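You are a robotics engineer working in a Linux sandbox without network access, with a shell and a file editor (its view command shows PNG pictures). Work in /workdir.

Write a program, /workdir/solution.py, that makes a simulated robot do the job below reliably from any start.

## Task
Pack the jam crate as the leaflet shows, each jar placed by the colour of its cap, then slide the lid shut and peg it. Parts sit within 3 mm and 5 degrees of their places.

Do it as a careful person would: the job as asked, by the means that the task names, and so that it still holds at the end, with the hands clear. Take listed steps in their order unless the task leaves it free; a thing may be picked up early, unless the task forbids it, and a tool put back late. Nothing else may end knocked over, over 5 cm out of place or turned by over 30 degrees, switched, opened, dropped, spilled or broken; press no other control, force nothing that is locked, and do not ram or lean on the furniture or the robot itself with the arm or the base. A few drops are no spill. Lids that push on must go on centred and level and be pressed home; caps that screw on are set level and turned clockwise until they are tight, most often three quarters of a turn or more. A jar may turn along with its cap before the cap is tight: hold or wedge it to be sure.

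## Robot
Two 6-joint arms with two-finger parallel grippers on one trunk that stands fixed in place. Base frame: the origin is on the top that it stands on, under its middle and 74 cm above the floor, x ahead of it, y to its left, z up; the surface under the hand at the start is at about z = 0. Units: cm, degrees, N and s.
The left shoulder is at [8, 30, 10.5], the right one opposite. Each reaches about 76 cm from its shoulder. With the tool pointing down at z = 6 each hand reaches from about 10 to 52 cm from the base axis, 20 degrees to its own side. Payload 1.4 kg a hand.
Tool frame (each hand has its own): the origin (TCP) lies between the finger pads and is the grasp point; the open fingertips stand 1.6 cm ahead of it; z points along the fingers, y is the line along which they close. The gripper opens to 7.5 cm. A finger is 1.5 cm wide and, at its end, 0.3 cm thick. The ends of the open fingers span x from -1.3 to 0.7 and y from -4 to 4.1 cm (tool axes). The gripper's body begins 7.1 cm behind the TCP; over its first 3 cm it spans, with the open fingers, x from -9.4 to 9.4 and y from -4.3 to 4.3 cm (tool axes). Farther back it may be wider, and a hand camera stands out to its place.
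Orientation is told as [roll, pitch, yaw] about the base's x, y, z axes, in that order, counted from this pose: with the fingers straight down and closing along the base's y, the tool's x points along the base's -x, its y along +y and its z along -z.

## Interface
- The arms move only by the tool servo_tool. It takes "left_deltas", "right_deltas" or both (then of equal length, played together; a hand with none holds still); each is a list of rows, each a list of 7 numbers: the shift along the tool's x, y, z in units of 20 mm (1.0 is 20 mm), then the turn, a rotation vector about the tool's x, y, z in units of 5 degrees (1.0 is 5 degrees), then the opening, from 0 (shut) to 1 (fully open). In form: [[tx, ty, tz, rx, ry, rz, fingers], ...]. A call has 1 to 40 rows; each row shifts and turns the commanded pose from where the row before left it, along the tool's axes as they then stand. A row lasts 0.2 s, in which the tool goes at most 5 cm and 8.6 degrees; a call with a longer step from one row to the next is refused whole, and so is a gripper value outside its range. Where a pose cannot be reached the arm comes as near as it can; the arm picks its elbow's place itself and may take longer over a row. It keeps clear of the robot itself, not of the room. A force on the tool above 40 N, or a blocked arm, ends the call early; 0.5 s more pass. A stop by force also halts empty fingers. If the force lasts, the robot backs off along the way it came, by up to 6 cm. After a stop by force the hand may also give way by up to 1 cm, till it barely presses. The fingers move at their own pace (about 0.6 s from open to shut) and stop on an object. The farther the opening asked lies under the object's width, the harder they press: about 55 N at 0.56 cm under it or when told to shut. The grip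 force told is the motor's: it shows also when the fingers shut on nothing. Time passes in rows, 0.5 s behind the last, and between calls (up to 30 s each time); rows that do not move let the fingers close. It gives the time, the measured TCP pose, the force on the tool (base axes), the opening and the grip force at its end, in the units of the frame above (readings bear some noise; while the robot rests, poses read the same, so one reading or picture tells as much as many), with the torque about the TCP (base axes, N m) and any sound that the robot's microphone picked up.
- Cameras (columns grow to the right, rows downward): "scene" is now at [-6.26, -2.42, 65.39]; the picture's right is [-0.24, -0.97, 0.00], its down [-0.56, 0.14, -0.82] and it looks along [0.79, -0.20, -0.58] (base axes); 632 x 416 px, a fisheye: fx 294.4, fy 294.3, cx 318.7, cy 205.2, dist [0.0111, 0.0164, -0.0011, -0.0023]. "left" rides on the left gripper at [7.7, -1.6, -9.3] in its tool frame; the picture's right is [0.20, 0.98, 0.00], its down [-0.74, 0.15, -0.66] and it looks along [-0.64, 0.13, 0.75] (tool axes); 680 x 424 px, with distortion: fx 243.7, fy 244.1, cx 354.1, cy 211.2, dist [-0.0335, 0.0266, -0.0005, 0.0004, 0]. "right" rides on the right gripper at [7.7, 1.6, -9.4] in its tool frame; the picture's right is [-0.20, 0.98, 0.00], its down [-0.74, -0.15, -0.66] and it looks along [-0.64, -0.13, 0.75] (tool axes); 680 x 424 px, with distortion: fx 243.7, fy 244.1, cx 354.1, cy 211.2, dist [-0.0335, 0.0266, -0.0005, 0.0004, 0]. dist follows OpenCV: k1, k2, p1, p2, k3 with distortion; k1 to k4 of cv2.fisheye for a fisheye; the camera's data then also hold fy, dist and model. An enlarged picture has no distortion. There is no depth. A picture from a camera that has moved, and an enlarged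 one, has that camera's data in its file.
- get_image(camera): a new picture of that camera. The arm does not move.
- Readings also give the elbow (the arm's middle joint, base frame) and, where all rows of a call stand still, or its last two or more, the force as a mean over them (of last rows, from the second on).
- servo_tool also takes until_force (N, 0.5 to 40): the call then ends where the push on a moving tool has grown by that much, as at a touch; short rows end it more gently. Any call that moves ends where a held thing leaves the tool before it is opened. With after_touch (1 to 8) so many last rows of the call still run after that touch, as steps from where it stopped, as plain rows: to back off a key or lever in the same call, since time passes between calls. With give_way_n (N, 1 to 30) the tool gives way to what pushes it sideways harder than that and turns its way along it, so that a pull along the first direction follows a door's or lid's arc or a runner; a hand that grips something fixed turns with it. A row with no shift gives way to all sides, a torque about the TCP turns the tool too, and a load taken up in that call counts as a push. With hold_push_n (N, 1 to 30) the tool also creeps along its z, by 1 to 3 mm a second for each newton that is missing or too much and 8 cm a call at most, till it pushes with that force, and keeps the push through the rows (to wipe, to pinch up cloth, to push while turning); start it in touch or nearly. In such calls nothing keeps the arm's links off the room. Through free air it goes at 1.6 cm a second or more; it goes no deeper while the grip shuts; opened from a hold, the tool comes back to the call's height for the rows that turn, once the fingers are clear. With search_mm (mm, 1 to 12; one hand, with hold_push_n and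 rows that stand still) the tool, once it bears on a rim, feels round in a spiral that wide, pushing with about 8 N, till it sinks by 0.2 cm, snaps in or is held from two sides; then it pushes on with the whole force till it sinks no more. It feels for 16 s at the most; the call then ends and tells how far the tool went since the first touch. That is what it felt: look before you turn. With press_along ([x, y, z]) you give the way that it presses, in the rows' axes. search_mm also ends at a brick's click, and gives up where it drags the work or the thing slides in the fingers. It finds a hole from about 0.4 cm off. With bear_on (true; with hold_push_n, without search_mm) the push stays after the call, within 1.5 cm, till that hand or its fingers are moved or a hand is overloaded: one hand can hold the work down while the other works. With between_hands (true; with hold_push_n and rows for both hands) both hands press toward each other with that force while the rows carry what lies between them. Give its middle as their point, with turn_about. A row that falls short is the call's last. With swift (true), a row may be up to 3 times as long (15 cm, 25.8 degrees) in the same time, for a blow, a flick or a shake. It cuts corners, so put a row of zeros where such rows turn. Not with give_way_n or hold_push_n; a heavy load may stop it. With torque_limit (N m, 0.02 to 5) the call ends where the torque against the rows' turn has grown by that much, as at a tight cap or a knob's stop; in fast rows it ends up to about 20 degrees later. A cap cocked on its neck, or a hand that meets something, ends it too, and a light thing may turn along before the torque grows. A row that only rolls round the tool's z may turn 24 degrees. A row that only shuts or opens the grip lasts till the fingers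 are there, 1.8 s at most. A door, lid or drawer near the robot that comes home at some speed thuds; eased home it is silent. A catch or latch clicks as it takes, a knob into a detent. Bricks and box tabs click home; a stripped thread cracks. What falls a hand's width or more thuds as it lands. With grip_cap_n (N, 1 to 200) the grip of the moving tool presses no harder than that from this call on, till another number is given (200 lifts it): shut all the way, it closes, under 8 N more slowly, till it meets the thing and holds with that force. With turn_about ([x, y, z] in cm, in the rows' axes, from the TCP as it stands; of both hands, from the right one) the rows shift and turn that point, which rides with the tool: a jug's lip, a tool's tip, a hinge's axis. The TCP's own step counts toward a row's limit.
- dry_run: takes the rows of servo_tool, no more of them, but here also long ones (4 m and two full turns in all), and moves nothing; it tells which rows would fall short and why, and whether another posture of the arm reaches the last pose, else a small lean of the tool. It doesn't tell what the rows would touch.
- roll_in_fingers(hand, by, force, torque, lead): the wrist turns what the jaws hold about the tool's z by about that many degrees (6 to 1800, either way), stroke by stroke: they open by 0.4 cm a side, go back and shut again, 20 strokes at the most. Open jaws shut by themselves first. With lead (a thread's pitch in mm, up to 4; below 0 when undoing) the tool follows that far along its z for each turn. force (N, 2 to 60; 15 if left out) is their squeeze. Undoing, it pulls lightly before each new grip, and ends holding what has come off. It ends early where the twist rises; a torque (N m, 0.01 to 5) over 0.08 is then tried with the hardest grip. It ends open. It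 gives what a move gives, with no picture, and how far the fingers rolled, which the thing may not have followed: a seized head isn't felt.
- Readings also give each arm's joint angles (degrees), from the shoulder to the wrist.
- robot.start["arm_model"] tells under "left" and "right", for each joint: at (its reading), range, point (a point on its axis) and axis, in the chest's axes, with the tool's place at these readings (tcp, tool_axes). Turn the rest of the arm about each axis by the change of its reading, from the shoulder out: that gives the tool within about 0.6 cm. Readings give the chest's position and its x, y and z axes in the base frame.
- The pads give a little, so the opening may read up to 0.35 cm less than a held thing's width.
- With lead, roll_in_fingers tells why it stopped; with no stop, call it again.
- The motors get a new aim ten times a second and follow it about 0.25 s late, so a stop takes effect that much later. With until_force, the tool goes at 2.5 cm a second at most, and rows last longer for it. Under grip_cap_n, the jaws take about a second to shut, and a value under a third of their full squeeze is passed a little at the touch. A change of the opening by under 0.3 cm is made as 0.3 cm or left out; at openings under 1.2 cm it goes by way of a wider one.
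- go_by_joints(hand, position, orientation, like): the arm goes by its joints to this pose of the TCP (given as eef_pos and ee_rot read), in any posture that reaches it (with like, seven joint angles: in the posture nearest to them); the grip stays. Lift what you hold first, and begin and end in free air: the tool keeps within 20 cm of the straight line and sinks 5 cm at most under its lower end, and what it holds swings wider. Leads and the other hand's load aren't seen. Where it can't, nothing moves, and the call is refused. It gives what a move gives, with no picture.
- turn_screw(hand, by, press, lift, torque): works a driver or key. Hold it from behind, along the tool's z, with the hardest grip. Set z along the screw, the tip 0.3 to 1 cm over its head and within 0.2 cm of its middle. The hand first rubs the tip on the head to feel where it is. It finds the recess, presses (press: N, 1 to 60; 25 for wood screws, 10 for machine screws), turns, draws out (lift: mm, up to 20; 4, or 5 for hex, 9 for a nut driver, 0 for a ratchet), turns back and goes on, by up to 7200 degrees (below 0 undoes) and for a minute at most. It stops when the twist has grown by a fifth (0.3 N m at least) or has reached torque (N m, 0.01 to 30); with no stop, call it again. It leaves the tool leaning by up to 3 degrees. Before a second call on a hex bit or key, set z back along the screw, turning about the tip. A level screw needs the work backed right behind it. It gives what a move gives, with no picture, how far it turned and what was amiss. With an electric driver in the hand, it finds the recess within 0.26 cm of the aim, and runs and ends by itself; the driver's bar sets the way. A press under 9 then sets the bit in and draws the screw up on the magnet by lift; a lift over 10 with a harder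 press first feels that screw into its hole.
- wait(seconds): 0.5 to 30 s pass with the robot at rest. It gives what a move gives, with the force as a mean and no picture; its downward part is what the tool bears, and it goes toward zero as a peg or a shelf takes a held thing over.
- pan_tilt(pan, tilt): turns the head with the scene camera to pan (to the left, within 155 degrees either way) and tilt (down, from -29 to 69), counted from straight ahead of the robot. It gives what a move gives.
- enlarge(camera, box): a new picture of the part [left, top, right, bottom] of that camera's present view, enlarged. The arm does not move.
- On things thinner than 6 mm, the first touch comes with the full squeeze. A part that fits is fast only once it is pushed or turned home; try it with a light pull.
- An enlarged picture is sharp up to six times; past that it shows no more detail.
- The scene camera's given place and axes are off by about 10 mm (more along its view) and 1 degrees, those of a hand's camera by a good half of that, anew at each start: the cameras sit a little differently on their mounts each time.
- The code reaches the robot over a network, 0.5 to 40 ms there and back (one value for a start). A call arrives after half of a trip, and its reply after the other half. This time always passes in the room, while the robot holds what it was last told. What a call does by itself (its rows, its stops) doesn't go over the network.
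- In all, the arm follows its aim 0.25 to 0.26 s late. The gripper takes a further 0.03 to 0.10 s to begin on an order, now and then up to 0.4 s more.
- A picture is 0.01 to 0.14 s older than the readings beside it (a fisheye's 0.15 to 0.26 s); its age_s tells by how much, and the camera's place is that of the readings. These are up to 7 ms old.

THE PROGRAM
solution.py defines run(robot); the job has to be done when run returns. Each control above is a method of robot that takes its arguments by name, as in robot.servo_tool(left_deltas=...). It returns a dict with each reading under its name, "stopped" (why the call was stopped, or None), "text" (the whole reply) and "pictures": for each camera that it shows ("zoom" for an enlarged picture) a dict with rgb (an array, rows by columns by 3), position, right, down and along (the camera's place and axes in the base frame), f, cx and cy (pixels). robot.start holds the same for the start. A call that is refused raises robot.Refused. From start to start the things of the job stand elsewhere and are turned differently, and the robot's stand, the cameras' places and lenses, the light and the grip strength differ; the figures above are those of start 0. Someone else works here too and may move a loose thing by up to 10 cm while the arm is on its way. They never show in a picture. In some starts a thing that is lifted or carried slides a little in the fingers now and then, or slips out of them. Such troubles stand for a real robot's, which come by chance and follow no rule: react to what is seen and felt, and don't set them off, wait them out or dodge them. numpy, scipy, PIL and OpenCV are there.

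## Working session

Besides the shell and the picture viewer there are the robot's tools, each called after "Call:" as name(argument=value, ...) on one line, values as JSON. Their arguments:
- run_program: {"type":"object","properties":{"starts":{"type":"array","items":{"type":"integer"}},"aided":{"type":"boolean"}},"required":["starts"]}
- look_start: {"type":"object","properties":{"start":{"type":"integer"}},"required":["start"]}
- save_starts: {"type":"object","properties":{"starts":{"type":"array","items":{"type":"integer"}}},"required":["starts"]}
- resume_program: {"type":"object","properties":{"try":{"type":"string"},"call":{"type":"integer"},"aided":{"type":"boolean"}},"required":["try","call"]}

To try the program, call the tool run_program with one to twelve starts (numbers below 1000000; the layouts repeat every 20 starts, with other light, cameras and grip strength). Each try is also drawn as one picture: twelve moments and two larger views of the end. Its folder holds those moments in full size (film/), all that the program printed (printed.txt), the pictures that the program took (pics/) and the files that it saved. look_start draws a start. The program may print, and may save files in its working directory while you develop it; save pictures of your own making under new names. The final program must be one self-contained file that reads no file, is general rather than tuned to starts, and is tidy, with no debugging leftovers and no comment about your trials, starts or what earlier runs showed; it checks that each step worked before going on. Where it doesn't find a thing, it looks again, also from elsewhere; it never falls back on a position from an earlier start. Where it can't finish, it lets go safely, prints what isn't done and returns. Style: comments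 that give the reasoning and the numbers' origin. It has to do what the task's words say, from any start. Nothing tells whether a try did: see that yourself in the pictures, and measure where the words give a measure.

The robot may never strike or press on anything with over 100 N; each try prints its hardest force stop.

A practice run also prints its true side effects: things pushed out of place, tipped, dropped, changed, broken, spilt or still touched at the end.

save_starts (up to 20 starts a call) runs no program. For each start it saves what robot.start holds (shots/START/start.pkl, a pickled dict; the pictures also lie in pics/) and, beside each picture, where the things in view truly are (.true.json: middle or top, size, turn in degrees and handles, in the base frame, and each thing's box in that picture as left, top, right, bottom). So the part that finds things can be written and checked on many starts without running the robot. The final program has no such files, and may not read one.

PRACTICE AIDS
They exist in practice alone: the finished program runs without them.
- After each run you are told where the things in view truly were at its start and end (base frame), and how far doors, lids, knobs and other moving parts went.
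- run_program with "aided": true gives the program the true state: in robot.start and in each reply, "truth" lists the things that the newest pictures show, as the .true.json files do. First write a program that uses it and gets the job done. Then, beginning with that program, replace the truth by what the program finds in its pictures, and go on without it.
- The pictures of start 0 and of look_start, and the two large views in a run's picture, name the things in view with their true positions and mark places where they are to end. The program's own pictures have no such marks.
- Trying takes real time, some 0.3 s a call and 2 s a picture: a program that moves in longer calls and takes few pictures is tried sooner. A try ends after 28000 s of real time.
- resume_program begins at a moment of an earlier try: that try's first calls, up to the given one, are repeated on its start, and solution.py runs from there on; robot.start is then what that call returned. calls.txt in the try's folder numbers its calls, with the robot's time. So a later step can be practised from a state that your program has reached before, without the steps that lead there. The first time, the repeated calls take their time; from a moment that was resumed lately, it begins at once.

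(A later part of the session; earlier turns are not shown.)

```bash
cd /workdir && cat src/h_job.py
```

```text
# ---------------------------------------------------------------- the job

# The leaflet's cells, as (cell along the crate from its closed end, side): with the open end
# to the right, red, yellow and purple go into the far row and then green, orange and blue into the near one.
# Each row's middle jar comes last, since the fingers that set an end jar down need its room.
CELLS = {"red": (-1, 1), "purple": (1, 1), "yellow": (0, 1), "green": (-1, -1), "blue": (1, -1), "orange": (0, -1)}

UPRIGHT = np.array([1.0, 1.0, 0.03, 0.1, 0.1, 3.0])  # sigmas of a thing that stands about where it is thought
NUDGED = np.array([0.12, 0.12, 0, 0, 0, 0.6])  # how far rubbing parts may have pushed the crate
SLID = np.array([0.4, 0.02, 0.5, 0.5, 7, 0.3])  # how a part may slide and turn between the pads
WORK_YAW = -90.0  # the crate is packed with its open end toward the parts tray, where the lid has room
CLEAR_Z = 10.2  # carried things pass at this height, over the crate's rim and the jars


class Lost(Trouble):
    """A thing is not where it was believed to be."""


class Part(Thing):
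    """A thing to be fitted: by which arm, how it is gripped and where it belongs in the crate."""

    def __init__(self, belief, name, shape, arm, grip, width, opening, place, holder=None):
        super().__init__(belief, name, shape)
        self.arm, self.grip, self.width, self.opening = arm, grip, width, opening
        self.place, self.holder, self.fitted = place, holder, False
        self.round, self.kind, self.source = bool(shape.drums), name.split()[-1], None
        self.weight = {"jar": 1.0, "lid": 0.25}.get(self.kind, 0.0)
        self.radius = float(np.abs(shape.corners[:, :2]).max())

    @property
    def waiting(self):
        return not self.fitted and self.arm.held is not self

    @property
    def gripped(self):
        """Whether the shut fingers stand at the part's width; their pads give by about 1 mm."""
        return abs(self.arm.gap - self.width + 0.1) < 0.09 + 0.08 * self.width


def grip_pose(x, tip_z, lean, heading=180.0):
    """The tool in a thing's frame, with the middle of its fingertips at x and tip_z."""
    T = tool_pose((x, 0, tip_z), heading, lean)
    return T @ pose((-0.15, 0, -1.6))


class Job:
    def __init__(self, robot):
        belief = self.belief = Belief()
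        self.head = Head(robot, belief)
        self.right, self.left = right, left = Arm(robot, belief, "right"), Arm(robot, belief, "left")
        self.crate = Thing(belief, "crate", crate_shape())
        self.parts_tray = Thing(belief, "parts tray", tray_shape(14, 13.5, 2.2), 8)
        self.jar_tray = Thing(belief, "jar tray", tray_shape(9, 13.5, 1.6), 8)
        self.long = Part(belief, "long divider", divider_shape(9, (-NOTCH_X, NOTCH_X), 2.6, DIVIDER_TALL), right,
                         grip_pose(0, DIVIDER_TALL - 2.0, 15), DIVIDER_THICK, 2.4,
                         flat(0, 0, FLOOR), flat(0, 10.5, TRAY_FLOOR))
        # A short divider is gripped off its middle, where the long one will cross it.
        self.shorts = [Part(belief, f"{n} short divider", divider_shape(5.95, (0,), 0, 2.6), right,
                            grip_pose(2.1, DIVIDER_TALL - 1.8, 20), DIVIDER_THICK, 2.0,
                            flat(side * NOTCH_X, 0, FLOOR, -90), flat(side * 6.8, 5.0, TRAY_FLOOR))
                       for n, side in (("first", -1), ("second", 1))]
        # Between a cap and the high closed end there is no room for a finger, so there the fingers
        # stand upright across the cell's diagonal, their flaring sides toward the crate's middle.
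        self.jars = [Part(belief, f"{colour} jar", jar_shape(), left,
                          grip_pose(0, JAR_TALL - (0.9 if along > 0 else 1.1), 0 if along < 0 else 20, 0),
                          2 * CAP_RADIUS, 6.6, flat(along * CELL_X, side * CELL_Y, FLOOR, -45 * side if along < 0 else 90))
                     for colour, (along, side) in CELLS.items()]
        self.lid = Part(belief, "lid", lid_shape(), right, grip_pose(1.8, LID_THICK + 0.45, 15), 1.56, 4.0,
                        flat(CRATE_X - LID_X, 0, SILL + 0.02), flat(-2.2, -5.5, 1.8))
        self.peg = Part(belief, "peg", peg_shape(), right, grip_pose(0, PEG_TALL - 1.25, 15), 2 * HEAD_RADIUS, 4.0,
                        flat(PEG_X, 0, SILL + LID_THICK - HEAD_FOOT), flat(10.8, -6.0, TRAY_FLOOR))
        self.working = None
        self.kit = [self.long, *self.shorts, self.lid, self.peg]
        self.things = [self.crate, self.parts_tray, self.jar_tray, *self.kit, *self.jars]
        for arm in (right, left):
            arm.fingers.shape = finger_shape(arm.gap)
            fit = self.fit(arm.fingers, arm.camera, Picture(robot.start["pictures"][arm.side]))
            if fit.share > 0.6:
                fit.accept()

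    # ------------------------------------------------------------ looking

    def screens(self, camera, thing):
        """All that may stand between a camera and a thing."""
        screens = [(t.shape, t.seen_from(camera), 0.03) for t in self.things if t is not thing and t.known]
        for arm in (self.right, self.left):
            hand = arm.fingers.seen_from(camera)
            if thing is not arm.fingers:
                screens.append((finger_shape(arm.gap), hand, 0.1))
            if camera is not arm.camera:
                screens.append((arm.limbs(), hand, 0.0))
        return screens

    def fit(self, thing, camera, picture, **options):
        return Fit(thing, camera, picture, self.screens(camera, thing), **options)

    def match(self, thing, camera, picture):
        """Correct the belief by how a thing shows in a picture: True if seen, False if missing, None if hidden.

        Clutter alone gives a share of about 0.5, the thing itself 0.7 to 1. That a thing has moved is
        believed only where nothing else can pass for it: in the fingers, or if it is the crate.
        """
        fit = self.fit(thing, camera, picture)
        if fit.count < 12:
            return None
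        leeway = SLID if thing.parent is camera.parent else 6 * NUDGED if thing is self.crate and fit.count > 150 else None
        if leeway is not None and (fit.share < 0.9 or fit.oddness > 15):
            moved = self.fit(thing, camera, picture, leeway=leeway)
            if moved.count > 0.7 * fit.count and moved.merit > max(fit.merit + 0.05, 0.7):
                fit = moved
        if fit.share < (0.74 if thing is self.crate else 0.65) or fit.oddness > 40:
            return False if fit.count > 60 else None
        fit.accept()
        return True

    def locate(self, thing, camera, picture, **options):
        """Like match, for a thing whose place was only guessed; so the picture says nothing of the camera's."""
        fit = self.fit(thing, camera, picture, **options)
        if fit.count < 12 or fit.share < 0.7:
            thing.rest = None
            raise Lost(f"the {thing.name} is not to be seen")
        thing.loosen([30, 30, 0, 0, 0, 0 if thing.shape.drums else 60])
        fit.accept()

    def see(self, arm, *needed, aids=()):
        """Take a picture with a hand's camera; aids are further things that help to place that camera."""
        picture = arm.look()
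        for thing in aids:
            self.match(thing, arm.camera, picture)
        for thing in needed:
            if not self.match(thing, arm.camera, picture):
                raise Lost(f"the {thing.name} is not where it should be")
        return picture

    def cap_share(self, jar, camera, picture):
        """How much of the place where a jar's cap should show has that cap's colour."""
        pixels = picture.pixels(carry(jar.seen_from(camera), CAP_DISC))
        return float(picture.sample(pixels[None], coloured(picture, jar.name.split()[0])).mean())

    def oversee(self, *things):
        """A second view from the head, which sees lengths that the hand's camera sees end-on."""
        corners = np.vstack([carry(thing.pose(), thing.shape.corners) for thing in things])[:, :2]
        centre = (corners.min(0) + corners.max(0)) / 2
        picture = self.head.look(centre, 1.5 + np.linalg.norm(corners - centre, axis=1).max())
        return [self.match(thing, self.head.camera, picture) for thing in things]

    def park(self, arm):
        arm.swing(arm.eased(tool_pose((25, 39 if arm is self.left else -39, 17), 0, 10)))

    def find(self, thing, overview, area, yaws):
        """Search an area in the head's overview, then make sure in a close picture."""
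        guesses = []
        for T in sweep(overview, self.head.camera.pose(), thing.shape, [flat(0, 0, 0, yaw) for yaw in yaws], area, 4):
            thing.put(None, T, UPRIGHT)
            fit = self.fit(thing, self.head.camera, overview)
            guesses.append((fit.merit, T))
        T = max(guesses, key=lambda guess: guess[0])[1]
        picture = self.head.look(T[:2, 3], 3 + np.linalg.norm(thing.shape.corners[:, :2], axis=1).max())
        shares = []
        for flip in (0, 180):
            thing.put(None, T @ flat(0, 0, 0, flip), UPRIGHT)
            shares.append(self.fit(thing, self.head.camera, picture).share)
        thing.put(None, T @ flat(0, 0, 0, 180 * int(np.argmax(shares))), UPRIGHT)
        self.locate(thing, self.head.camera, picture)
        return picture

    def survey(self):
        """With both hands out of the way, find from the head whatever is not where it was last seen."""
        self.park(self.right)
        self.park(self.left)
        self.head.turn_to(0, 58)
        overview = self.head.look((32, 0), 45)

        def missing(things):
            return not all(thing.known for thing in things) or not all(self.oversee(*things))

        if missing([self.crate]):
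            self.find(self.crate, overview, (14, 46, -16, 20), range(0, 360, 5))
        kit, jars = ([part for part in parts if part.waiting] for parts in (self.kit, self.jars))
        if kit and missing(kit):
            self.find_kit(overview, kit)
        if jars and missing(jars):
            self.find(self.jar_tray, overview, (20, 44, 12, 38), range(0, 180, 4))
            self.find_jars(self.head.look(self.jar_tray.pose()[:2, 3], 20), jars)

    def find_kit(self, overview, kit):
        """The parts stand in holders on their tray, so they are sought together with it."""
        tray, rim = self.parts_tray, self.parts_tray.shape
        tray.shape = joined([(rim, np.eye(4))] + [(part.shape, part.holder) for part in kit])
        for part in kit:
            part.rest = None
        try:
            picture = self.find(tray, overview, (20, 44, -40, -10), range(0, 360, 4))
        finally:
            tray.shape = rim
        for part in kit:
            part.put(tray, part.holder, [0.15, 0.15, 0.03, 0.5, 0.1, 0.6])
        for part in kit:
            self.match(part, self.head.camera, picture)

    def find_jars(self, picture, jars):
        """Find each jar by its outline and its cap's colour; it stands on the tray or beside it."""
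        camera, tray = self.head.camera, self.jar_tray
        x, y = tray.pose()[:2, 3]
        for jar in jars:
            jar.rest = None
        for jar in jars:
            spots = []
            for T in sweep(picture, camera.pose(), jar.shape, [flat(0, 0, TRAY_FLOOR)], (x - 18, x + 18, y - 18, y + 18), 3,
                           (coloured(picture, jar.name.split()[0]), CAP_DISC)):
                jar.put(None, T, [0.5, 0.5, 0.2, 0.1, 0.1, 0.01])
                share = self.fit(jar, camera, picture, near=True).share
                spots.append((share * (self.cap_share(jar, camera, picture) > 0.5), T))
            share, T = max(spots, key=lambda spot: spot[0])
            on_tray = all(np.abs(carry(inverse(tray.pose()), T[:3, 3])[:2]) < tray.shape.corners.max(0)[:2])
            jar.put(None, flat(*T[:2, 3], TRAY_FLOOR * on_tray), [0.5, 0.5, 0.03, 0.1, 0.1, 0.01])
            if share < 0.7:
                jar.rest = None
                raise Lost(f"the {jar.name} is not to be seen")
            self.locate(jar, camera, picture, near=True)

    # ------------------------------------------------------------ bringing the crate round

    def work_place(self):
        """Where the crate can turn freely between the trays, near enough for both hands."""
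        def free(point):
            gaps = [length(point) - 5.5]
            for thing in self.things:
                if thing is not self.crate and thing.parent is None and thing.known:
                    local = carry(inverse(thing.pose()), (*point, 0))[:2]
                    gaps.append(length(np.maximum(np.abs(local) - np.abs(thing.shape.corners[:, :2]).max(0), 0)))
            return min(gaps) - np.hypot(CRATE_X, CRATE_Y)
        points = [np.array([x, y]) for x in np.arange(22, 27, 0.5) for y in np.arange(-5, 9, 0.25)]
        return max(points, key=lambda point: min(free(point), 1.2) - 0.12 * length(point - (23, 2.5)))

    def drag_plan(self, place):
        """The arm, the grip on a wall and the crate's poses that bring it farthest toward its work pose."""
        start = self.crate.pose()
        yaw, spin = yaw_of(start), wrap(WORK_YAW - yaw_of(start))
        wall_y, wall_x = (CRATE_Y + INNER_Y) / 2, (CRATE_X + INNER_X) / 2
        walls = [flat(0, wall_y), flat(0, -wall_y), flat(-wall_x, 0, 0, 90)]
        depth = 1.2 if any(jar.fitted for jar in self.jars) else 2.6  # the fingers stay over the caps
        for share in (1, 0.6, 0.3, 0):
            steps = int(np.ceil(abs(share * spin) / 20))
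            poses = [flat(*start[:2, 3], 0, yaw), flat(*place, 0, yaw)]
            poses += [flat(*place, 0, yaw + share * spin * (k + 1) / steps) for k in range(steps)]
            plans = []
            for arm in [arm for arm in (self.right, self.left) if arm.held is None]:
                for wall in walls:
                    for heading in (0, 180):
                        grip = wall @ grip_pose(0, RIM - depth, 12, heading)
                        tools = [pose((0, 0, 4)) @ poses[0] @ grip] + [T @ grip for T in poses] + [pose((0, 0, 4)) @ poses[-1] @ grip]
                        plans.append((arm.room(*tools), arm, grip, poses))
            best = max(plans, key=lambda plan: plan[0])
            if best[0] > 4:
                return best[1:]
        raise Trouble("no grip on the crate is in reach")

    def bring_crate(self):
        for _ in range(4):
            place = self.work_place()
            now = self.crate.pose()
            if length(now[:2, 3] - place) < 1.5 and abs(wrap(yaw_of(now) - WORK_YAW)) < 4:
                return
            arm, grip, poses = self.drag_plan(place)
            self.view_crate(arm)
            arm.set_gap(3.2)
            arm.swing(arm.eased(pose((0, 0, 7)) @ self.crate.pose() @ grip))
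            self.see(arm, self.crate)
            arm.go(arm.eased(pose((0, 0, 3.8)) @ self.crate.pose() @ grip))
            self.see(arm, self.crate)
            arm.go(self.crate.pose() @ grip, pace=1.0)
            arm.set_gap(0)
            if not 0.6 < arm.gap < 1.7:
                raise Lost("the fingers missed the crate's wall")
            self.crate.hang_on(arm)
            arm.go(*[T @ grip for T in poses[1:]], pace=1.2, learn=False)
            self.set_crate_down()
            arm.set_gap(3.2)
            arm.go(arm.eased(pose((0, 0, 4)) @ arm.pose()), arm.eased(pose((0, 0, 7)) @ arm.pose()))
            self.see(arm, self.crate)
            self.park(arm)
        raise Trouble("the crate does not come round")

    def set_crate_down(self):
        now = self.crate.pose()
        self.crate.put(None, flat(*now[:2, 3], 0, yaw_of(now)), UPRIGHT * [0.5, 0.5, 1, 1, 1, 1])

    def view_crate(self, arm):
        """Look at the whole crate from the arm's own side."""
        centre = self.crate.pose()[:3, 3]
        heading = arm.chain.bearing(centre)
        arm.opening = 1.0
        arm.swing(arm.eased(flat(*centre[:2], 0, heading) @ tool_pose((-7, 0, 18), 0, 15)))
        # Had the crate been moved, the hand's picture alone would pass that off as an error of the arm.
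        if self.oversee(self.crate) == [False]:
            raise Lost("the crate is not where it should be")
        self.see(arm, self.crate)
```

```bash
cd /workdir && cat src/i_steps.py src/j_run.py
```

```text
    # ------------------------------------------------------------ picking up

    def aids_for(self, part):
        """Large things near a part, which tell where the camera is before the part itself is sought."""
        if part in self.jars:
            return [jar for jar in self.jars if jar is not part and not jar.fitted]
        return [other for other in (self.lid,) if other is not part and not other.fitted]

    def approach(self, part, T):
        """The tool's poses for a part at T: a first look from 8 cm, a second just over it, and the grip.

        A divider is hard to tell from other lines when it is seen on edge, so the first look is from its side.
        """
        grip = T @ part.grip
        aside = 4.5 * np.sign(T[:2, 1] @ (part.arm.chain.foot - T[:2, 3])) * T[:3, 1] * (part.kind == "divider")
        return [part.arm.eased(pose(aside + [0, 0, 8.5]) @ grip), pose((0, 0, 3.0)) @ grip, grip]

    def lifted(self, part, T, tool):
        """The tool's pose that has a part, now at T, high enough to be carried."""
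        rise = pose((0, 0, CLEAR_Z - T[2, 3]))
        return part.arm.eased(rise @ tool, (rise @ T)[:3, 3], part.radius)

    def choose_grip(self, part):
        """Turn a symmetrical part's frame so that its grip lies best in reach."""
        def merit(spin):
            T = part.pose() @ flat(0, 0, 0, spin)
            try:
                first, second, grip = self.approach(part, T)
                lean = length(turn_of(inverse(grip) @ self.lifted(part, T, grip)))
                return min(part.arm.room(grip, second), 15) - lean / 2 - abs(spin) / 100
            except Trouble:
                return -180
        spins = (0,) if part is self.lid else (0, 180) if part.kind == "divider" else range(-160, 181, 20)
        part.respin(max(spins, key=merit))

    def pick(self, part):
        arm = part.arm
        self.choose_grip(part)
        arm.opening = part.opening / FULL_GAP
        arm.swing(self.approach(part, part.pose())[0])
        picture = self.see(arm, part, aids=self.aids_for(part))
        if part.kind == "jar" and self.cap_share(part, arm.camera, picture) < 0.4:
            part.rest = None
            raise Lost(f"the jar under the hand is not the {part.name}")
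        arm.go(self.approach(part, part.pose())[1])
        self.see(arm, part)
        arm.go(part.pose() @ part.grip, pace=0.8)
        arm.settle(part.pose() @ part.grip, 0.15)
        self.see(arm, part)
        arm.set_gap(0)
        if not part.gripped:
            raise Lost(f"the fingers missed the {part.name}")
        self.take_in_hand(part)
        free = pose((0, 0, 2.6)) @ arm.pose()
        arm.go(free, pace=0.6, learn=False, load=part.weight)
        # The soft arm stays well behind if more than the part hangs on it.
        if not part.gripped or length((free - arm.pose())[:3, 3]) > 0.8:
            self.put_back(part)
            raise Lost(f"the {part.name} does not come free")
        arm.go(self.lifted(part, part.pose(), arm.pose()))
        self.see(arm, part)

    def take_in_hand(self, part):
        """The shut fingers centre a part and lay it flat against their pads."""
        arm = part.arm
        arm.held, part.source = part, part.pose()
        part.hang_on(arm)
        part.loosen([0.04, 0.3, 0.04, 2.0, 0.4, 0.01 if part.round else 2.0])
        middle = carry(part.grip, (0, 0, 1.0))
        part.assume(arm, lambda T: (carry(T, middle)[1], T[1, 2], 0 if part.round else T[1, 0]), (0.04, 0.01, 0.006))

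    def put_back(self, part):
        """Set a held part down where it was taken from."""
        arm = part.arm
        tool = part.source @ inverse(part.seen_from(arm))
        if length((tool - arm.pose())[:2, 3]) > 3:
            arm.swing(self.lifted(part, part.source, tool), pace=2.2)
        arm.go(pose((0, 0, 2.6)) @ tool, tool, pace=0.6, learn=False)
        arm.follow([arm.angles] * 3, load=0.0)
        arm.set_gap(part.opening)
        arm.held, part.parent, part.rest = None, None, None
        self.withdraw(arm)

    # ------------------------------------------------------------ putting in

    def tool_for(self, part, offset):
        """The tool's pose that has the held part at its place, moved by offset (six numbers, the crate's axes)."""
        T = pose(part.place[:3, 3] + offset[:3], turn(offset[3:]) @ part.place[:3, :3])
        return self.crate.pose() @ T @ inverse(part.seen_from(part.arm))

    def offset(self, part):
        """How far a part is from its place: a shift and a turn in the crate's axes."""
        T = part.seen_from(self.crate)
        return np.r_[T[:3, 3] - part.place[:3, 3], turn_of(T[:3, :3] @ part.place[:3, :3].T)]

    def hover(self, part, offset):
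        T = self.tool_for(part, np.array(offset, float))
        return part.arm.eased(T, (T @ part.seen_from(part.arm))[:3, 3], part.radius)

    def bring(self, part):
        """Carry a part over its place, or the lid in front of its grooves."""
        offset = self.lid_offset(-2.0, rise=2.0) if part is self.lid else (0, 0, CLEAR_Z - part.place[2, 3], 0, 0, 0)
        part.arm.swing(self.hover(part, offset), pace=2.2)
        self.look_at(part)

    def look_at(self, part):
        """Measure a held part against the crate from the hand and from the head; each hides some from one of them.

        The part may have crept in the fingers since the last look.
        """
        arm = part.arm
        if not part.gripped:
            raise Lost(f"the {part.name} has slipped out of the fingers")
        part.loosen([0.05, 0.01, 0.05, 0.1, 0.5, 0.01] if part.round else [0.05, 0.01, 0.05, 0.2, 0.8, 0.1])
        near = self.match(self.crate, arm.camera, self.see(arm, part))
        # The gripper hides the small parts from the head.
        far = self.oversee(self.crate, *[part] * (part in (self.long, self.lid)))[0]
        if near is False or far is False or not (near or far):
            raise Lost("the crate is not where it should be")

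    def line_up(self, part, goal, tolerance):
        """Hold a part at an offset from its place, till it looks to be within tolerance of it."""
        arm = part.arm
        arm.go(self.hover(part, goal), pace=0.6)
        self.look_at(part)
        arm.settle(self.hover(part, goal), tolerance, part.radius)

    def height(self, part):
        """How far the highest corner of a part's foot is over its place."""
        corners = part.shape.corners
        foot = corners[corners[:, 2] < corners[:, 2].min() + 0.01]
        return float((carry(part.seen_from(self.crate), foot) - carry(part.place, foot))[:, 2].max())

    def sink(self, part, edge, aside, sway):
        """Lower a part past an edge that lies this far over its place. Tells whether it got past.

        The arm is a spring of under 1 N per mm, so aiming 6 mm beyond the edge presses with about 5 N.
        If the part catches, it is rubbed about on the edge with half of that.
        """
        arm = part.arm
        goal = np.array(aside, float) + [0, 0, edge - 0.6, 0, 0, 0]
        for size in (0, 0.7, 1.0, 1.3):
            if size:
                phases = np.linspace(0, 2 * np.pi, 31)[1:]
                rubs = [goal + [0, 0, 0.25, 0, 0, 0] + size * np.array([sway[0] * np.sin(2 * a), sway[1] * np.sin(3 * a),
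                                                                       0, 0, 0, sway[2] * np.sin(a)]) for a in phases]
                arm.follow(arm.path_to([self.tool_for(part, rub) for rub in rubs]))
            arm.go(self.tool_for(part, goal), pace=0.3, learn=False)
            if self.height(part) < edge - 0.3:
                return True
        return False

    def enter(self, part, edge, tolerance, aside=(0,) * 6, sway=(0.25, 0.25, 0)):
        """Get a part past an edge; where it stays caught, lift it off, measure again and retry."""
        for _ in range(5):
            self.line_up(part, np.array(aside, float) + [0, 0, edge + 0.45, 0, 0, 0], tolerance)
            entered = self.sink(part, edge, aside, sway)
            self.crate.loosen(NUDGED)
            if entered:
                return
        raise Trouble(f"the {part.name} does not go in")

    def seat(self, part, tolerance=1.0):
        """Set a part down on its place with a light push; where it lands aside, again with that allowed for."""
        arm, aside = part.arm, np.zeros(6)
        for attempt in range(4):
            if attempt:
                aside[:2] -= 0.7 * self.offset(part)[:2]
                arm.go(self.tool_for(part, aside + [0, 0, 0.6, 0, 0, 0]), pace=0.5, learn=False)
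            for push in (0.15, 1.0):
                arm.go(self.tool_for(part, aside - [0, 0, push, 0, 0, 0]), pace=0.5, learn=False)
                if self.offset(part)[2] < 0.4:
                    break
            else:
                raise Trouble(f"the {part.name} does not go down")
            if length(self.offset(part)[:2]) < tolerance:
                break
        arm.follow([arm.angles] * 3, load=0.0)

    def let_go(self, part, gap):
        arm = part.arm
        arm.set_gap(gap)
        arm.held = None
        part.put(self.crate, part.place, [0.15, 0.15, 0.05, 0.5, 0.5, 0.01 if part.round else 0.7])
        self.crate.loosen(NUDGED)
        part.fitted = True
        self.withdraw(arm)
        self.see(arm, self.crate, part)

    def withdraw(self, arm):
        """Take an empty hand straight up, out of whatever it is in."""
        arm.go(pose((0, 0, 2.5)) @ arm.pose(), pace=0.8, learn=False, load=0.0)
        arm.go(arm.eased(pose((0, 0, 16 - arm.pose()[2, 3])) @ arm.pose()))

    def insert_divider(self, part):
        # Square to the walls a divider has 1 mm of play; turned askew it passes the rim with 4 mm.
        skew = 16 if part is self.long else 20
        skew = max(skew, -skew, key=lambda angle: part.arm.room(self.hover(part, (0, 0, RIM, 0, 0, angle))))
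        self.enter(part, RIM - FLOOR, 0.2, (0, 0, 0, 0, 0, skew))
        edge = GUIDE_TOP - FLOOR if part is self.long else DIVIDER_TALL
        part.arm.go(self.hover(part, (0, 0, edge + 0.7, 0, 0, skew)), pace=0.5, learn=False)
        if part is self.long:
            self.enter(part, edge, 0.08, sway=(0, 0.25, 1.3))
        else:
            self.enter(part, edge, 0.15, sway=(0.25, 0, 0))
            part.arm.go(self.hover(part, (0, 0, DIVIDER_TALL / 2, 0, 0, 0)), pace=0.5, learn=False)
        self.seat(part)
        self.let_go(part, part.opening)

    def insert_jar(self, part):
        inward = -np.sign(part.place[:2, 3].round())
        self.enter(part, RIM - FLOOR, 0.2, (*0.25 * inward, 0, 0, 0, 0))
        self.enter(part, DIVIDER_TALL, 0.15)
        self.line_up(part, (0, 0, 0.7, 0, 0, 0), 0.1)
        self.seat(part, 0.13)
        # Round a middle jar the fingers open till their backs, 0.45 thick, have its neighbours in their places.
        self.let_go(part, part.width + 0.35 if inward[0] else 2 * (CELL_X - CAP_RADIUS - 0.45))

    # ------------------------------------------------------------ closing

    def lid_offset(self, depth, aside=0.0, rise=0.0, dip=0.0):
        """The lid's offset when its nose is this deep in the crate and dips by an angle."""
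        return np.array([2 * LID_X - depth, aside, rise + LID_X * np.sin(np.radians(dip)), 0, -dip, 0])

    def lid_depth(self):
        return 2 * LID_X - self.offset(self.lid)[0]

    def start_lid(self, lid):
        """Get the nose into the grooves, which leave it 1 mm of play up and down. Tells whether it is in.

        It comes a little high, touches the lips and slides down them onto the sill; failing that it is rubbed about.
        """
        arm = lid.arm
        self.line_up(lid, self.lid_offset(-0.7, 0, 0.15, 1.0), 0.08)
        way = [self.lid_offset(0.3, 0, 0.15, 1.0), self.lid_offset(0.5, 0, -0.1, 1.0), self.lid_offset(0.7, 0, 0, 1.0)]
        arm.go(*[self.tool_for(lid, goal) for goal in way], pace=0.1, learn=False)
        for size in (0.25, 0.35, 0.45):
            if self.lid_depth() > 0.45:
                break
            rubs = [self.lid_offset(0.55, 0.6 * size * np.sin(3 * a), size * np.sin(2 * a), 1.0)
                    for a in np.linspace(0, 2 * np.pi, 37)[1:]]
            arm.follow(arm.path_to([self.tool_for(lid, rub) for rub in rubs + way[-1:]]))
        if self.lid_depth() > 0.45:
            arm.go(self.tool_for(lid, self.lid_offset(1.8, 0, 0, 0.5)), pace=0.3, learn=False)
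        self.crate.loosen(NUDGED)
        self.look_at(lid)
        return self.lid_depth() > 1.1

    def insert_lid(self, lid):
        arm = lid.arm
        if not any(self.start_lid(lid) for _ in range(6)):
            raise Trouble("the lid does not enter its grooves")
        for depth in (6, 12, 18.5, 2 * LID_X + 0.4):
            arm.go(self.tool_for(lid, self.lid_offset(depth)), pace=0.6, learn=False, load=0.0)
            self.crate.loosen(NUDGED)
            self.look_at(lid)
        self.let_go(lid, lid.opening)

    def insert_peg(self, peg):
        self.enter(peg, HEAD_FOOT, 0.06, sway=(0.25, 0.25, 0))
        self.seat(peg)
        self.let_go(peg, peg.opening)
    # ------------------------------------------------------------ the whole job

    def fit_part(self, part, insert):
        if part.fitted:
            return
        if self.working is not part.arm:
            self.park(self.left if part.arm is self.right else self.right)
            self.working = part.arm
            if part.waiting:
                self.view_crate(part.arm)
        if part.waiting:
            self.pick(part)
        self.bring(part)
        insert(part)

    def pack(self):
        """Do whatever is left, in the leaflet's order."""
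        self.survey()
        self.working = None
        if not self.lid.fitted:
            self.bring_crate()
        for divider in (self.long, *self.shorts):
            self.fit_part(divider, self.insert_divider)
        for jar in self.jars:
            self.fit_part(jar, self.insert_jar)
        self.fit_part(self.lid, self.insert_lid)
        self.fit_part(self.peg, self.insert_peg)
        self.park(self.right)
        self.oversee(self.crate, self.lid, self.peg)

    def recover(self):
        """Get both hands into free air after some trouble; a part that is still gripped is kept."""
        for arm in (self.right, self.left):
            part = arm.held
            if part is not None and part.gripped:
                if part is self.lid and self.lid_depth() > -1 and self.height(part) < 1:
                    arm.go(self.tool_for(part, self.lid_offset(-2.0)), pace=0.6, learn=False)
                if part.pose()[2, 3] < CLEAR_Z - 3:
                    arm.go(pose((0, 0, CLEAR_Z - 2 - part.pose()[2, 3])) @ arm.pose(), pace=0.6, learn=False)
                arm.go(self.lifted(part, part.pose(), arm.pose()), load=part.weight)
                if self.match(part, arm.camera, arm.look()):
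                    continue
                self.put_back(part)
            elif part is not None:
                arm.held, part.parent, part.rest = None, None, None
            if self.crate.parent is arm:
                self.set_crate_down()
            if arm.opening == 0:
                arm.set_gap(arm.gap + 0.8)
            if arm.pose()[2, 3] < 14:
                self.withdraw(arm)
            # What was learnt about this arm may rest on a thing that had been moved.
            self.belief.fade(arm.parts, 0.0, arm.ERRORS)


def run(robot):
    job = Job(robot)
    for attempt in range(4):
        try:
            if attempt:
                job.recover()
            return job.pack()
        except Trouble as trouble:
            print("Trouble:", trouble)
    print("Not done:", ", ".join(part.name for part in job.kit + job.jars if not part.fitted))
```

```bash
cd /workdir && cat src/a_geom.py src/b_vision.py src/g_find.py
```

```text
from itertools import product

import cv2
import numpy as np
from scipy.spatial import ConvexHull
from scipy.spatial.transform import Rotation

# ---------------------------------------------------------------- poses
# A pose is a 4 x 4 matrix; lengths are in cm and angles in degrees throughout.


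def pose(position=(0, 0, 0), rotation=None):
    T = np.eye(4)
    T[:3, 3] = position
    if rotation is not None:
        T[:3, :3] = rotation
    return T


def turn(vector):
    """The rotation matrix of a rotation vector."""
    return cv2.Rodrigues(np.radians(np.asarray(vector, float)))[0]


def turn_of(rotation):
    return np.degrees(Rotation.from_matrix(rotation[:3, :3]).as_rotvec())


def nudge(six):
    """The pose of a shift (first three numbers) and a rotation vector (last three)."""
    return pose(six[:3], turn(six[3:6]))


def six_of(T):
    return np.r_[T[:3, 3], turn_of(T)]


def flat(x, y, z=0.0, yaw=0.0):
    return pose((x, y, z), turn((0, 0, yaw)))


def inverse(T):
    return pose(-T[:3, :3].T @ T[:3, 3], T[:3, :3].T)


def carry(T, points):
    return np.asarray(points, float) @ T[:3, :3].T + T[:3, 3]


def yaw_of(T):
    return float(np.degrees(np.arctan2(T[1, 0], T[0, 0])))


def wrap(angle, period=360.0):
    return (angle + period / 2) % period - period / 2


def length(vector):
    return float(np.linalg.norm(vector))


# ---------------------------------------------------------------- pictures and edge fitting


class Picture:
    """One picture with its lens and the camera's pose as the robot tells it."""

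    def __init__(self, data):
        self.rgb = np.ascontiguousarray(data["rgb"][:, :, :3])
        axes = np.array([data["right"], data["down"], data["along"]], float).T
        self.told = pose(data["position"], Rotation.from_matrix(axes).as_matrix())
        self.focus = np.array([data["f"], data.get("fy", data["f"])], float)
        self.centre = np.array([data["cx"], data["cy"]], float)
        self.fisheye = data.get("model") == "fisheye"
        self.dist = np.r_[np.array(data.get("dist", []), float), np.zeros(5)][:5]
        self.size = np.array(self.rgb.shape[1::-1])
        # Logarithms make an edge in the shade count as much as one in the light.
        self.tone = np.log(cv2.GaussianBlur(self.rgb.astype(np.float32), (0, 0), 0.7) + 20.0)
        self.distances = None

    def pixels(self, points):
        """Where points, given in the camera's axes, show."""
        z = np.maximum(points[..., 2], 1e-3)
        x, y = points[..., 0] / z, points[..., 1] / z
        r2 = x * x + y * y
        k = self.dist
        if self.fisheye:
            r = np.sqrt(r2) + 1e-9
            a = np.arctan(r)
            gain = a * (1 + k[0] * a**2 + k[1] * a**4 + k[2] * a**6 + k[3] * a**8) / r
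            bent = np.stack([x * gain, y * gain], -1)
        else:
            near = np.minimum(r2, 4.0)
            gain = 1 + k[0] * near + k[1] * near**2 + k[4] * near**3
            bent = np.stack([x * gain + 2 * k[2] * x * y + k[3] * (r2 + 2 * x * x),
                             y * gain + 2 * k[3] * x * y + k[2] * (r2 + 2 * y * y)], -1)
        return bent * self.focus + self.centre

    def rays(self, pixels):
        lens = np.array([[self.focus[0], 0, self.centre[0]], [0, self.focus[1], self.centre[1]], [0, 0, 1]])
        pixels = np.asarray(pixels, float).reshape(-1, 1, 2)
        if self.fisheye:
            plain = cv2.fisheye.undistortPoints(pixels, lens, self.dist[:4])
        else:
            plain = cv2.undistortPoints(pixels, lens, self.dist)
        return np.c_[plain.reshape(-1, 2), np.ones(len(pixels))]

    def shows(self, pixels, margin=3):
        return np.all((pixels > margin) & (pixels < self.size - 1 - margin), axis=-1)

    def sample(self, pixels, layer=None):
        layer = self.tone if layer is None else layer
        grid = pixels.astype(np.float32).reshape(pixels.shape[0], -1, 2)
        values = cv2.remap(layer, grid, None, cv2.INTER_LINEAR, borderMode=cv2.BORDER_REPLICATE)
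        return values.reshape(pixels.shape[:-1] + layer.shape[2:])


def hull(corners):
    """A convex solid as the planes of its faces: rows [normal, offset], below 0 inside."""
    return np.unique(ConvexHull(np.asarray(corners, float)).equations.round(5), axis=0)


class Shape:
    """A rigid thing: lines that show as edges, and convex solids that hide what lies behind them.

    drums are upright cylinders (radius, foot, top) about the z axis, whose flanks show as edges too.
    """

    def __init__(self, lines, solids=(), drums=()):
        self.lines = [np.array(line, float) for line in lines]
        self.solids = [np.array(corners, float) for corners in solids]
        self.drums = list(drums)
        faces = [hull(corners) for corners in self.solids]
        most = max([len(f) for f in faces], default=1)
        self.faces = np.array([np.resize(f, (most, 4)) for f in faces]).reshape(-1, most, 4)
        self.corners = np.vstack(self.solids)
        self.dots = self.dotted(self.lines)

    @staticmethod
    def dotted(lines):
        """Points 0.4 mm apart along the lines, with their directions and the number of their line."""
        dots = []
        for number, line in enumerate(lines):
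            for a, b in zip(line, line[1:]):
                count = max(1, int(length(b - a) / 0.04))
                points = a + np.outer((np.arange(count) + 0.5) / count, b - a)
                dots.append(np.c_[points, np.tile([*(b - a) / length(b - a), number], (count, 1))])
        return np.vstack(dots) if dots else np.zeros((0, 7))

    def flanks(self, eye):
        lines = []
        for radius, foot, top in self.drums:
            if length(eye[:2]) > 1.05 * radius:
                for sign in (1, -1):
                    angle = np.arctan2(eye[1], eye[0]) + sign * np.arccos(radius / length(eye[:2]))
                    lines.append(np.array([(radius * np.cos(angle), radius * np.sin(angle), z) for z in (foot, top)]))
        return self.dotted(lines) + [0, 0, 0, 0, 0, 0, len(self.lines)]

    def hides(self, eye, points, margin):
        """Which points lie behind the solids, grown by margin, as seen from eye."""
        if len(self.faces) == 0 or len(points) == 0:
            return np.zeros(len(points), bool)
        room = margin - self.faces[..., 3] - self.faces[..., :3] @ eye
        rate = np.tensordot(points - eye, self.faces[..., :3], (1, 2)) + 1e-12
        meet = room / rate
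        enter, leave = np.where(rate < 0, meet, -np.inf).max(-1), np.where(rate > 0, meet, np.inf).min(-1)
        return ((enter < leave) & (enter < 1) & (leave > 0)).any(1)

    def samples(self, picture, T, spacing, screens=()):
        """Points about spacing px apart on the edges that show, with their directions and line numbers.

        screens are other things that may stand in front, as (shape, pose in the camera, margin).
        """
        eye = inverse(T)[:3, 3]
        dots = np.vstack([self.dots, self.flanks(eye)])
        seen = carry(T, dots[:, :3])
        pixels = picture.pixels(seen)
        step = np.linalg.norm(np.diff(pixels, axis=0, prepend=pixels[:1]), axis=1)
        step[np.diff(dots[:, 6], prepend=-1) != 0] = 0
        cell = np.cumsum(np.minimum(step, spacing)) // spacing
        keep = (np.diff(cell, prepend=0) > 0) & (seen[:, 2] > 1.5) & picture.shows(pixels)
        keep[keep] = ~self.hides(eye, dots[keep, :3], -0.02)
        for shape, S, margin in screens:
            back = inverse(S)
            keep[keep] = ~shape.hides(back[:3, 3], carry(back, seen[keep]), margin)
        return dots[keep, :3], dots[keep, 3:6], dots[keep, 6].astype(int)


def outline(picture, T, points, directions):
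    """The pixels of edge points and the edges' unit normals there."""
    pixels = picture.pixels(carry(T, points))
    along = picture.pixels(carry(T, points + 0.02 * directions)) - pixels
    along /= np.linalg.norm(along, axis=-1, keepdims=True) + 1e-9
    return pixels, np.stack([-along[..., 1], along[..., 0]], -1)


def crossings(picture, pixels, normals, reach):
    """The edges met within reach px along each normal: their offsets and strengths (0 where none)."""
    steps = np.arange(-np.ceil(reach) - 2, np.ceil(reach) + 2.1, 0.5)
    along = np.stack([normals[:, 1], -normals[:, 0]], -1)
    line = pixels[:, None] + steps[None, :, None] * normals[:, None]
    # Five lines side by side average out the grain and weaken edges that run another way.
    profile = sum(picture.sample(line + side * along[:, None]) for side in (-3, -1.5, 0, 1.5, 3)) / 5
    slope = np.sqrt(((profile[:, 2:] - profile[:, :-2]) ** 2).mean(-1))
    before, here, after = slope[:, :-2], slope[:, 1:-1], slope[:, 2:]
    peak = (here > before) & (here >= after) & (here > FAINT_EDGE) & picture.shows(line[:, 2:-2], 1)
    offsets = steps[2:-2] + 0.25 * (before - after) / np.minimum(before - 2 * here + after, -1e-9) * peak
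    return offsets, here * peak


FAINT_EDGE = 0.012  # change of log brightness per px: about twice the cameras' grain after averaging
CLEAR_EDGE = 0.05


class Sight:
    """One shape in one picture; place(x) gives its pose in the camera for the unknowns x."""

    def __init__(self, picture, shape, place, screens=None, spacing=5.0):
        self.picture, self.shape, self.place, self.spacing = picture, shape, place, spacing
        self.screens = screens or (lambda x: ())

    def samples(self, x, spacing=None):
        return self.shape.samples(self.picture, self.place(x), spacing or self.spacing, self.screens(x))


def refine(sights, x, spread, reaches=(8, 5, 3, 2), mean=None):
    """Pull the shapes' edges onto the pictures' edges. spread is the covariance of x about mean.

    Returns x, its covariance, and for each sight the share of its edge points that found an edge
    and how many there were.
    """
    x = np.array(x, float)
    mean = np.zeros(len(x)) if mean is None else mean
    prior = np.linalg.inv(spread)
    stiffness, support = prior, []
    for reach in reaches:
        found, support = [], []
        for sight in sights:
            points, directions, number = sight.samples(x)
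            if len(points) == 0:
                support.append((0.0, 0))
                continue
            pixels, normals = outline(sight.picture, sight.place(x), points, directions)
            slopes = np.stack([((sight.picture.pixels(carry(sight.place(x + 1e-3 * e), points)) - pixels)
                                * normals).sum(1) / 1e-3 for e in np.eye(len(x))], 1)
            offsets, strengths = crossings(sight.picture, pixels, normals, reach)
            # The points of one edge share its error (bevel, shadow), so long edges are weighted down.
            weight = 1 / np.sqrt(1 + np.bincount(number)[number] / 4)
            found.append((slopes, offsets, np.minimum(strengths / CLEAR_EDGE, 1.5), weight))
            support.append(len(found) - 1)
        move = np.zeros(len(x))
        hits = []
        for width in (0.6 * reach, 0.45 * reach, 0.35 * reach, 0.35 * reach):
            stiffness, pull, hits = prior.copy(), prior @ (mean - x), []
            for slopes, offsets, strengths, weight in found:
                off = offsets - (slopes @ move)[:, None]
                liking = strengths * np.exp(-0.5 * (off / width) ** 2)
                best = liking.argmax(1)
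                rows = np.arange(len(best))
                trust = weight * np.minimum(liking[rows, best], 1) / max(0.5, 0.5 * width) ** 2
                stiffness += slopes.T @ (slopes * trust[:, None])
                pull += slopes.T @ (trust * offsets[rows, best])
                hits.append((float(np.minimum(2 * liking[rows, best], 1).mean()), len(best)))
            move = np.linalg.solve(stiffness, pull)
        x += move
        support = [s if isinstance(s, tuple) else hits[s] for s in support]
    return x, np.linalg.inv(stiffness), support


def edge_distances(picture):
    """For each of 12 edge directions, how many px it is to the nearest such edge."""
    if picture.distances is None:
        dx = cv2.Sobel(picture.tone, cv2.CV_32F, 1, 0, scale=1 / 8)
        dy = cv2.Sobel(picture.tone, cv2.CV_32F, 0, 1, scale=1 / 8)
        strongest = (dx * dx + dy * dy).argmax(-1)[..., None]
        dx, dy = (cv2.GaussianBlur(np.take_along_axis(d, strongest, -1)[..., 0], (0, 0), 0.7) for d in (dx, dy))
        lines = cv2.Canny((dx * 2000).astype(np.int16), (dy * 2000).astype(np.int16),
                          2000 * 1.3 * FAINT_EDGE, 2000 * 2.5 * FAINT_EDGE, L2gradient=True) > 0
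        angle = np.degrees(np.arctan2(dy, dx))
        picture.distances = np.stack([
            cv2.distanceTransform((~(lines & (np.abs(wrap(angle - 15 * k, 180)) < 14))).astype(np.uint8),
                                  cv2.DIST_L2, 3) for k in range(12)])
    return picture.distances


def nearness(picture, points, normals, width):
    """How well edge points (camera axes, guesses by points) lie on edges of their direction, from 0 to 1."""
    way = np.round(np.degrees(np.arctan2(normals[:, 1], normals[:, 0])) / 15).astype(int) % 12
    pixels = picture.pixels(points)
    at = np.clip(pixels + 0.5, 0, picture.size - 1).astype(int)
    near = 1 / (1 + (edge_distances(picture)[way, at[..., 1], at[..., 0]] / width) ** 2)
    return np.where(picture.shows(pixels), near, 0.3).mean(-1)


def search(sight, spread, tries=3000, keep=6, mean=None, seed=0):
    """Find a shape whose place is known only roughly: sift random guesses, then refine the best few."""
    random = np.random.default_rng(seed)
    mean = np.zeros(len(spread)) if mean is None else mean
    root = np.linalg.cholesky(spread)
    picture = sight.picture
    points, directions, _ = sight.samples(mean, 6)
    if len(points) < 8:
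        return mean, spread, (0.0, 0)
    thin = slice(None, None, 1 + len(points) // 130)
    points, directions = points[thin], directions[thin]
    # The pose is linear enough in the unknowns to shift the points by their slopes.
    middle = carry(sight.place(mean), points)
    slopes = np.stack([(carry(sight.place(mean + 1e-2 * e), points) - middle) / 1e-2 for e in root.T])
    _, normals = outline(picture, sight.place(mean), points, directions)
    base = picture.pixels(middle)
    wobble = np.sqrt(sum((((picture.pixels(middle + 0.1 * s) - base) * normals).sum(1) / 0.1) ** 2 for s in slopes))
    wobble = max(float(np.median(wobble)), 2.0)

    def scores(guesses, width):
        return nearness(picture, middle + np.tensordot(guesses, slopes, 1), normals, width) - 0.002 * (guesses**2).sum(1)

    guesses = 1.2 * random.standard_normal((tries, len(mean)))
    width = max(wobble / 3, 2.0)
    guesses = guesses[np.argsort(-scores(guesses, width))[:60]]
    for stride in (0.5, 0.4, 0.3, 0.22, 0.16, 0.12, 0.09, 0.06, 0.04):
        width = max(0.6 * stride * wobble, 1.5)
        offspring = guesses[:, None] + stride * random.standard_normal((len(guesses), 40, len(mean))) * \
            random.uniform(0.2, 1, (len(guesses), 40, 1))
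        offspring[:, 0] = guesses
        marks = scores(offspring.reshape(-1, len(mean)), width).reshape(len(guesses), -1)
        guesses = offspring[np.arange(len(guesses)), marks.argmax(1)]
        guesses = guesses[np.argsort(-marks.max(1))[:max(keep, int(0.78 * len(guesses)))]]
    results = []
    for guess in guesses[:keep]:
        x, covariance, (support,) = refine([sight], mean + root @ guess, spread, (7, 5, 3, 2), mean)
        oddness = (x - mean) @ np.linalg.solve(spread, x - mean)
        results.append((support[0] * min(1, support[1] / (0.7 * len(points) * thin.step)) - 0.002 * oddness,
                        x, covariance, support))
    return max(results, key=lambda result: result[0])[1:]


# ---------------------------------------------------------------- finding things from the head


class Head:
    def __init__(self, robot, belief):
        self.robot = robot
        self.mount = Frame(belief, None, np.eye(4), [0.8, 0.8, 2.0, 0.8, 0.8, 0.8])
        self.camera = Frame(belief, self.mount, np.eye(4))
        self.wide = None

    def turn_to(self, pan, tilt):
        self.robot.pan_tilt(pan=pan, tilt=tilt)
        self.robot.wait(seconds=0.5)
        self.wide = Picture(self.robot.get_image(camera="scene")["pictures"]["scene"])
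        self.mount.rest = self.wide.told

    def look(self, centre, radius):
        """An enlarged picture of all that stands within radius of a place on the table."""
        around = np.array(ring(radius, 0) + ring(0.8 * radius, 9)) + [centre[0], centre[1], 0]
        pixels = self.wide.pixels(carry(inverse(self.wide.told), around))
        half = min(np.ptp(pixels, axis=0).max(), self.wide.size.min() - 2) / 2
        middle = np.clip((pixels.min(0) + pixels.max(0)) / 2, half, self.wide.size - 1 - half)
        box = [int(v) for v in (*(middle - half), *(middle + half))]
        picture = Picture(self.robot.enlarge(camera="scene", box=box)["pictures"]["zoom"])
        # An enlargement looks along its own axis; the small error allowed for stands for the lens.
        self.camera.put(self.mount, inverse(self.wide.told) @ picture.told, [0.03, 0.03, 0.15, 0.06, 0.06, 0.06])
        return picture


def sweep(picture, camera, shape, poses, area, count, paint=None):
    """The likeliest places of a shape in an area (x from, to, y from, to), best first.

    poses are its possible ones at the origin. paint is a layer of the picture, from 0 to 1,
    and points of the shape that should fall on it.
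    """
    back, found = inverse(camera), []
    # Within a tile of 12 cm the same edges stay in view; steps of 0.6 cm are about 3 px.
    steps = np.arange(-6, 6.1, 0.6)
    shifts = np.array([(x, y, 0) for x in steps for y in steps])
    slides = (shifts @ back[:3, :3].T)[:, None]
    middles = [np.linspace(low + 6, high - 6, max(1, int(np.ceil((high - low) / 12))))
               for low, high in (area[:2], area[2:])]
    for x, y, rest in product(*middles, poses):
        T = back @ flat(x, y) @ rest
        points, directions, _ = shape.samples(picture, T, 3)
        if len(points) < 12:
            continue
        thin = slice(None, None, 1 + len(points) // 110)
        _, normals = outline(picture, T, points[thin], directions[thin])
        marks = nearness(picture, carry(T, points[thin]) + slides, normals, 2.5)
        if paint is not None:
            marks += 0.4 * picture.sample(picture.pixels(carry(T, paint[1]) + slides), paint[0]).mean(1)
        grid = marks.reshape(len(steps), -1).astype(np.float32)
        peaks = np.flatnonzero((grid == cv2.dilate(grid, np.ones((3, 3)))).ravel())
        found += [(marks[i], pose(shifts[i]) @ flat(x, y) @ rest) for i in peaks[np.argsort(-marks[peaks])[:4]]]
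    best = []
    for _, T in sorted(found, key=lambda entry: -entry[0]):
        if all(length(T[:3, 3] - B[:3, 3]) > 1.5 or length(turn_of(inverse(B) @ T)) > 12 for B in best):
            best.append(T)
            if len(best) == count:
                break
    return best


# The caps' hues in degrees, and the part of a cap that shows its colour.
CAP_HUES = {"red": 4, "orange": 29, "yellow": 47, "green": 121, "blue": 218, "purple": 275}
CAP_DISC = np.array([point for radius in (0.5, 1.2, 1.8) for point in ring(radius, JAR_TALL, count=12)])


def coloured(picture, colour):
    """A layer that is 1 where a pixel is vivid and nearer to this cap's hue than to any other's."""
    hue, vivid, _ = cv2.split(cv2.cvtColor(picture.rgb.astype(np.float32) / 255, cv2.COLOR_RGB2HSV))
    gaps = {name: np.abs(wrap(hue - middle)) for name, middle in CAP_HUES.items()}
    own = gaps[colour] <= np.minimum(np.min(list(gaps.values()), axis=0), 35)
    return (own * np.clip((vivid - 0.25) / 0.2, 0, 1)).astype(np.float32)
```

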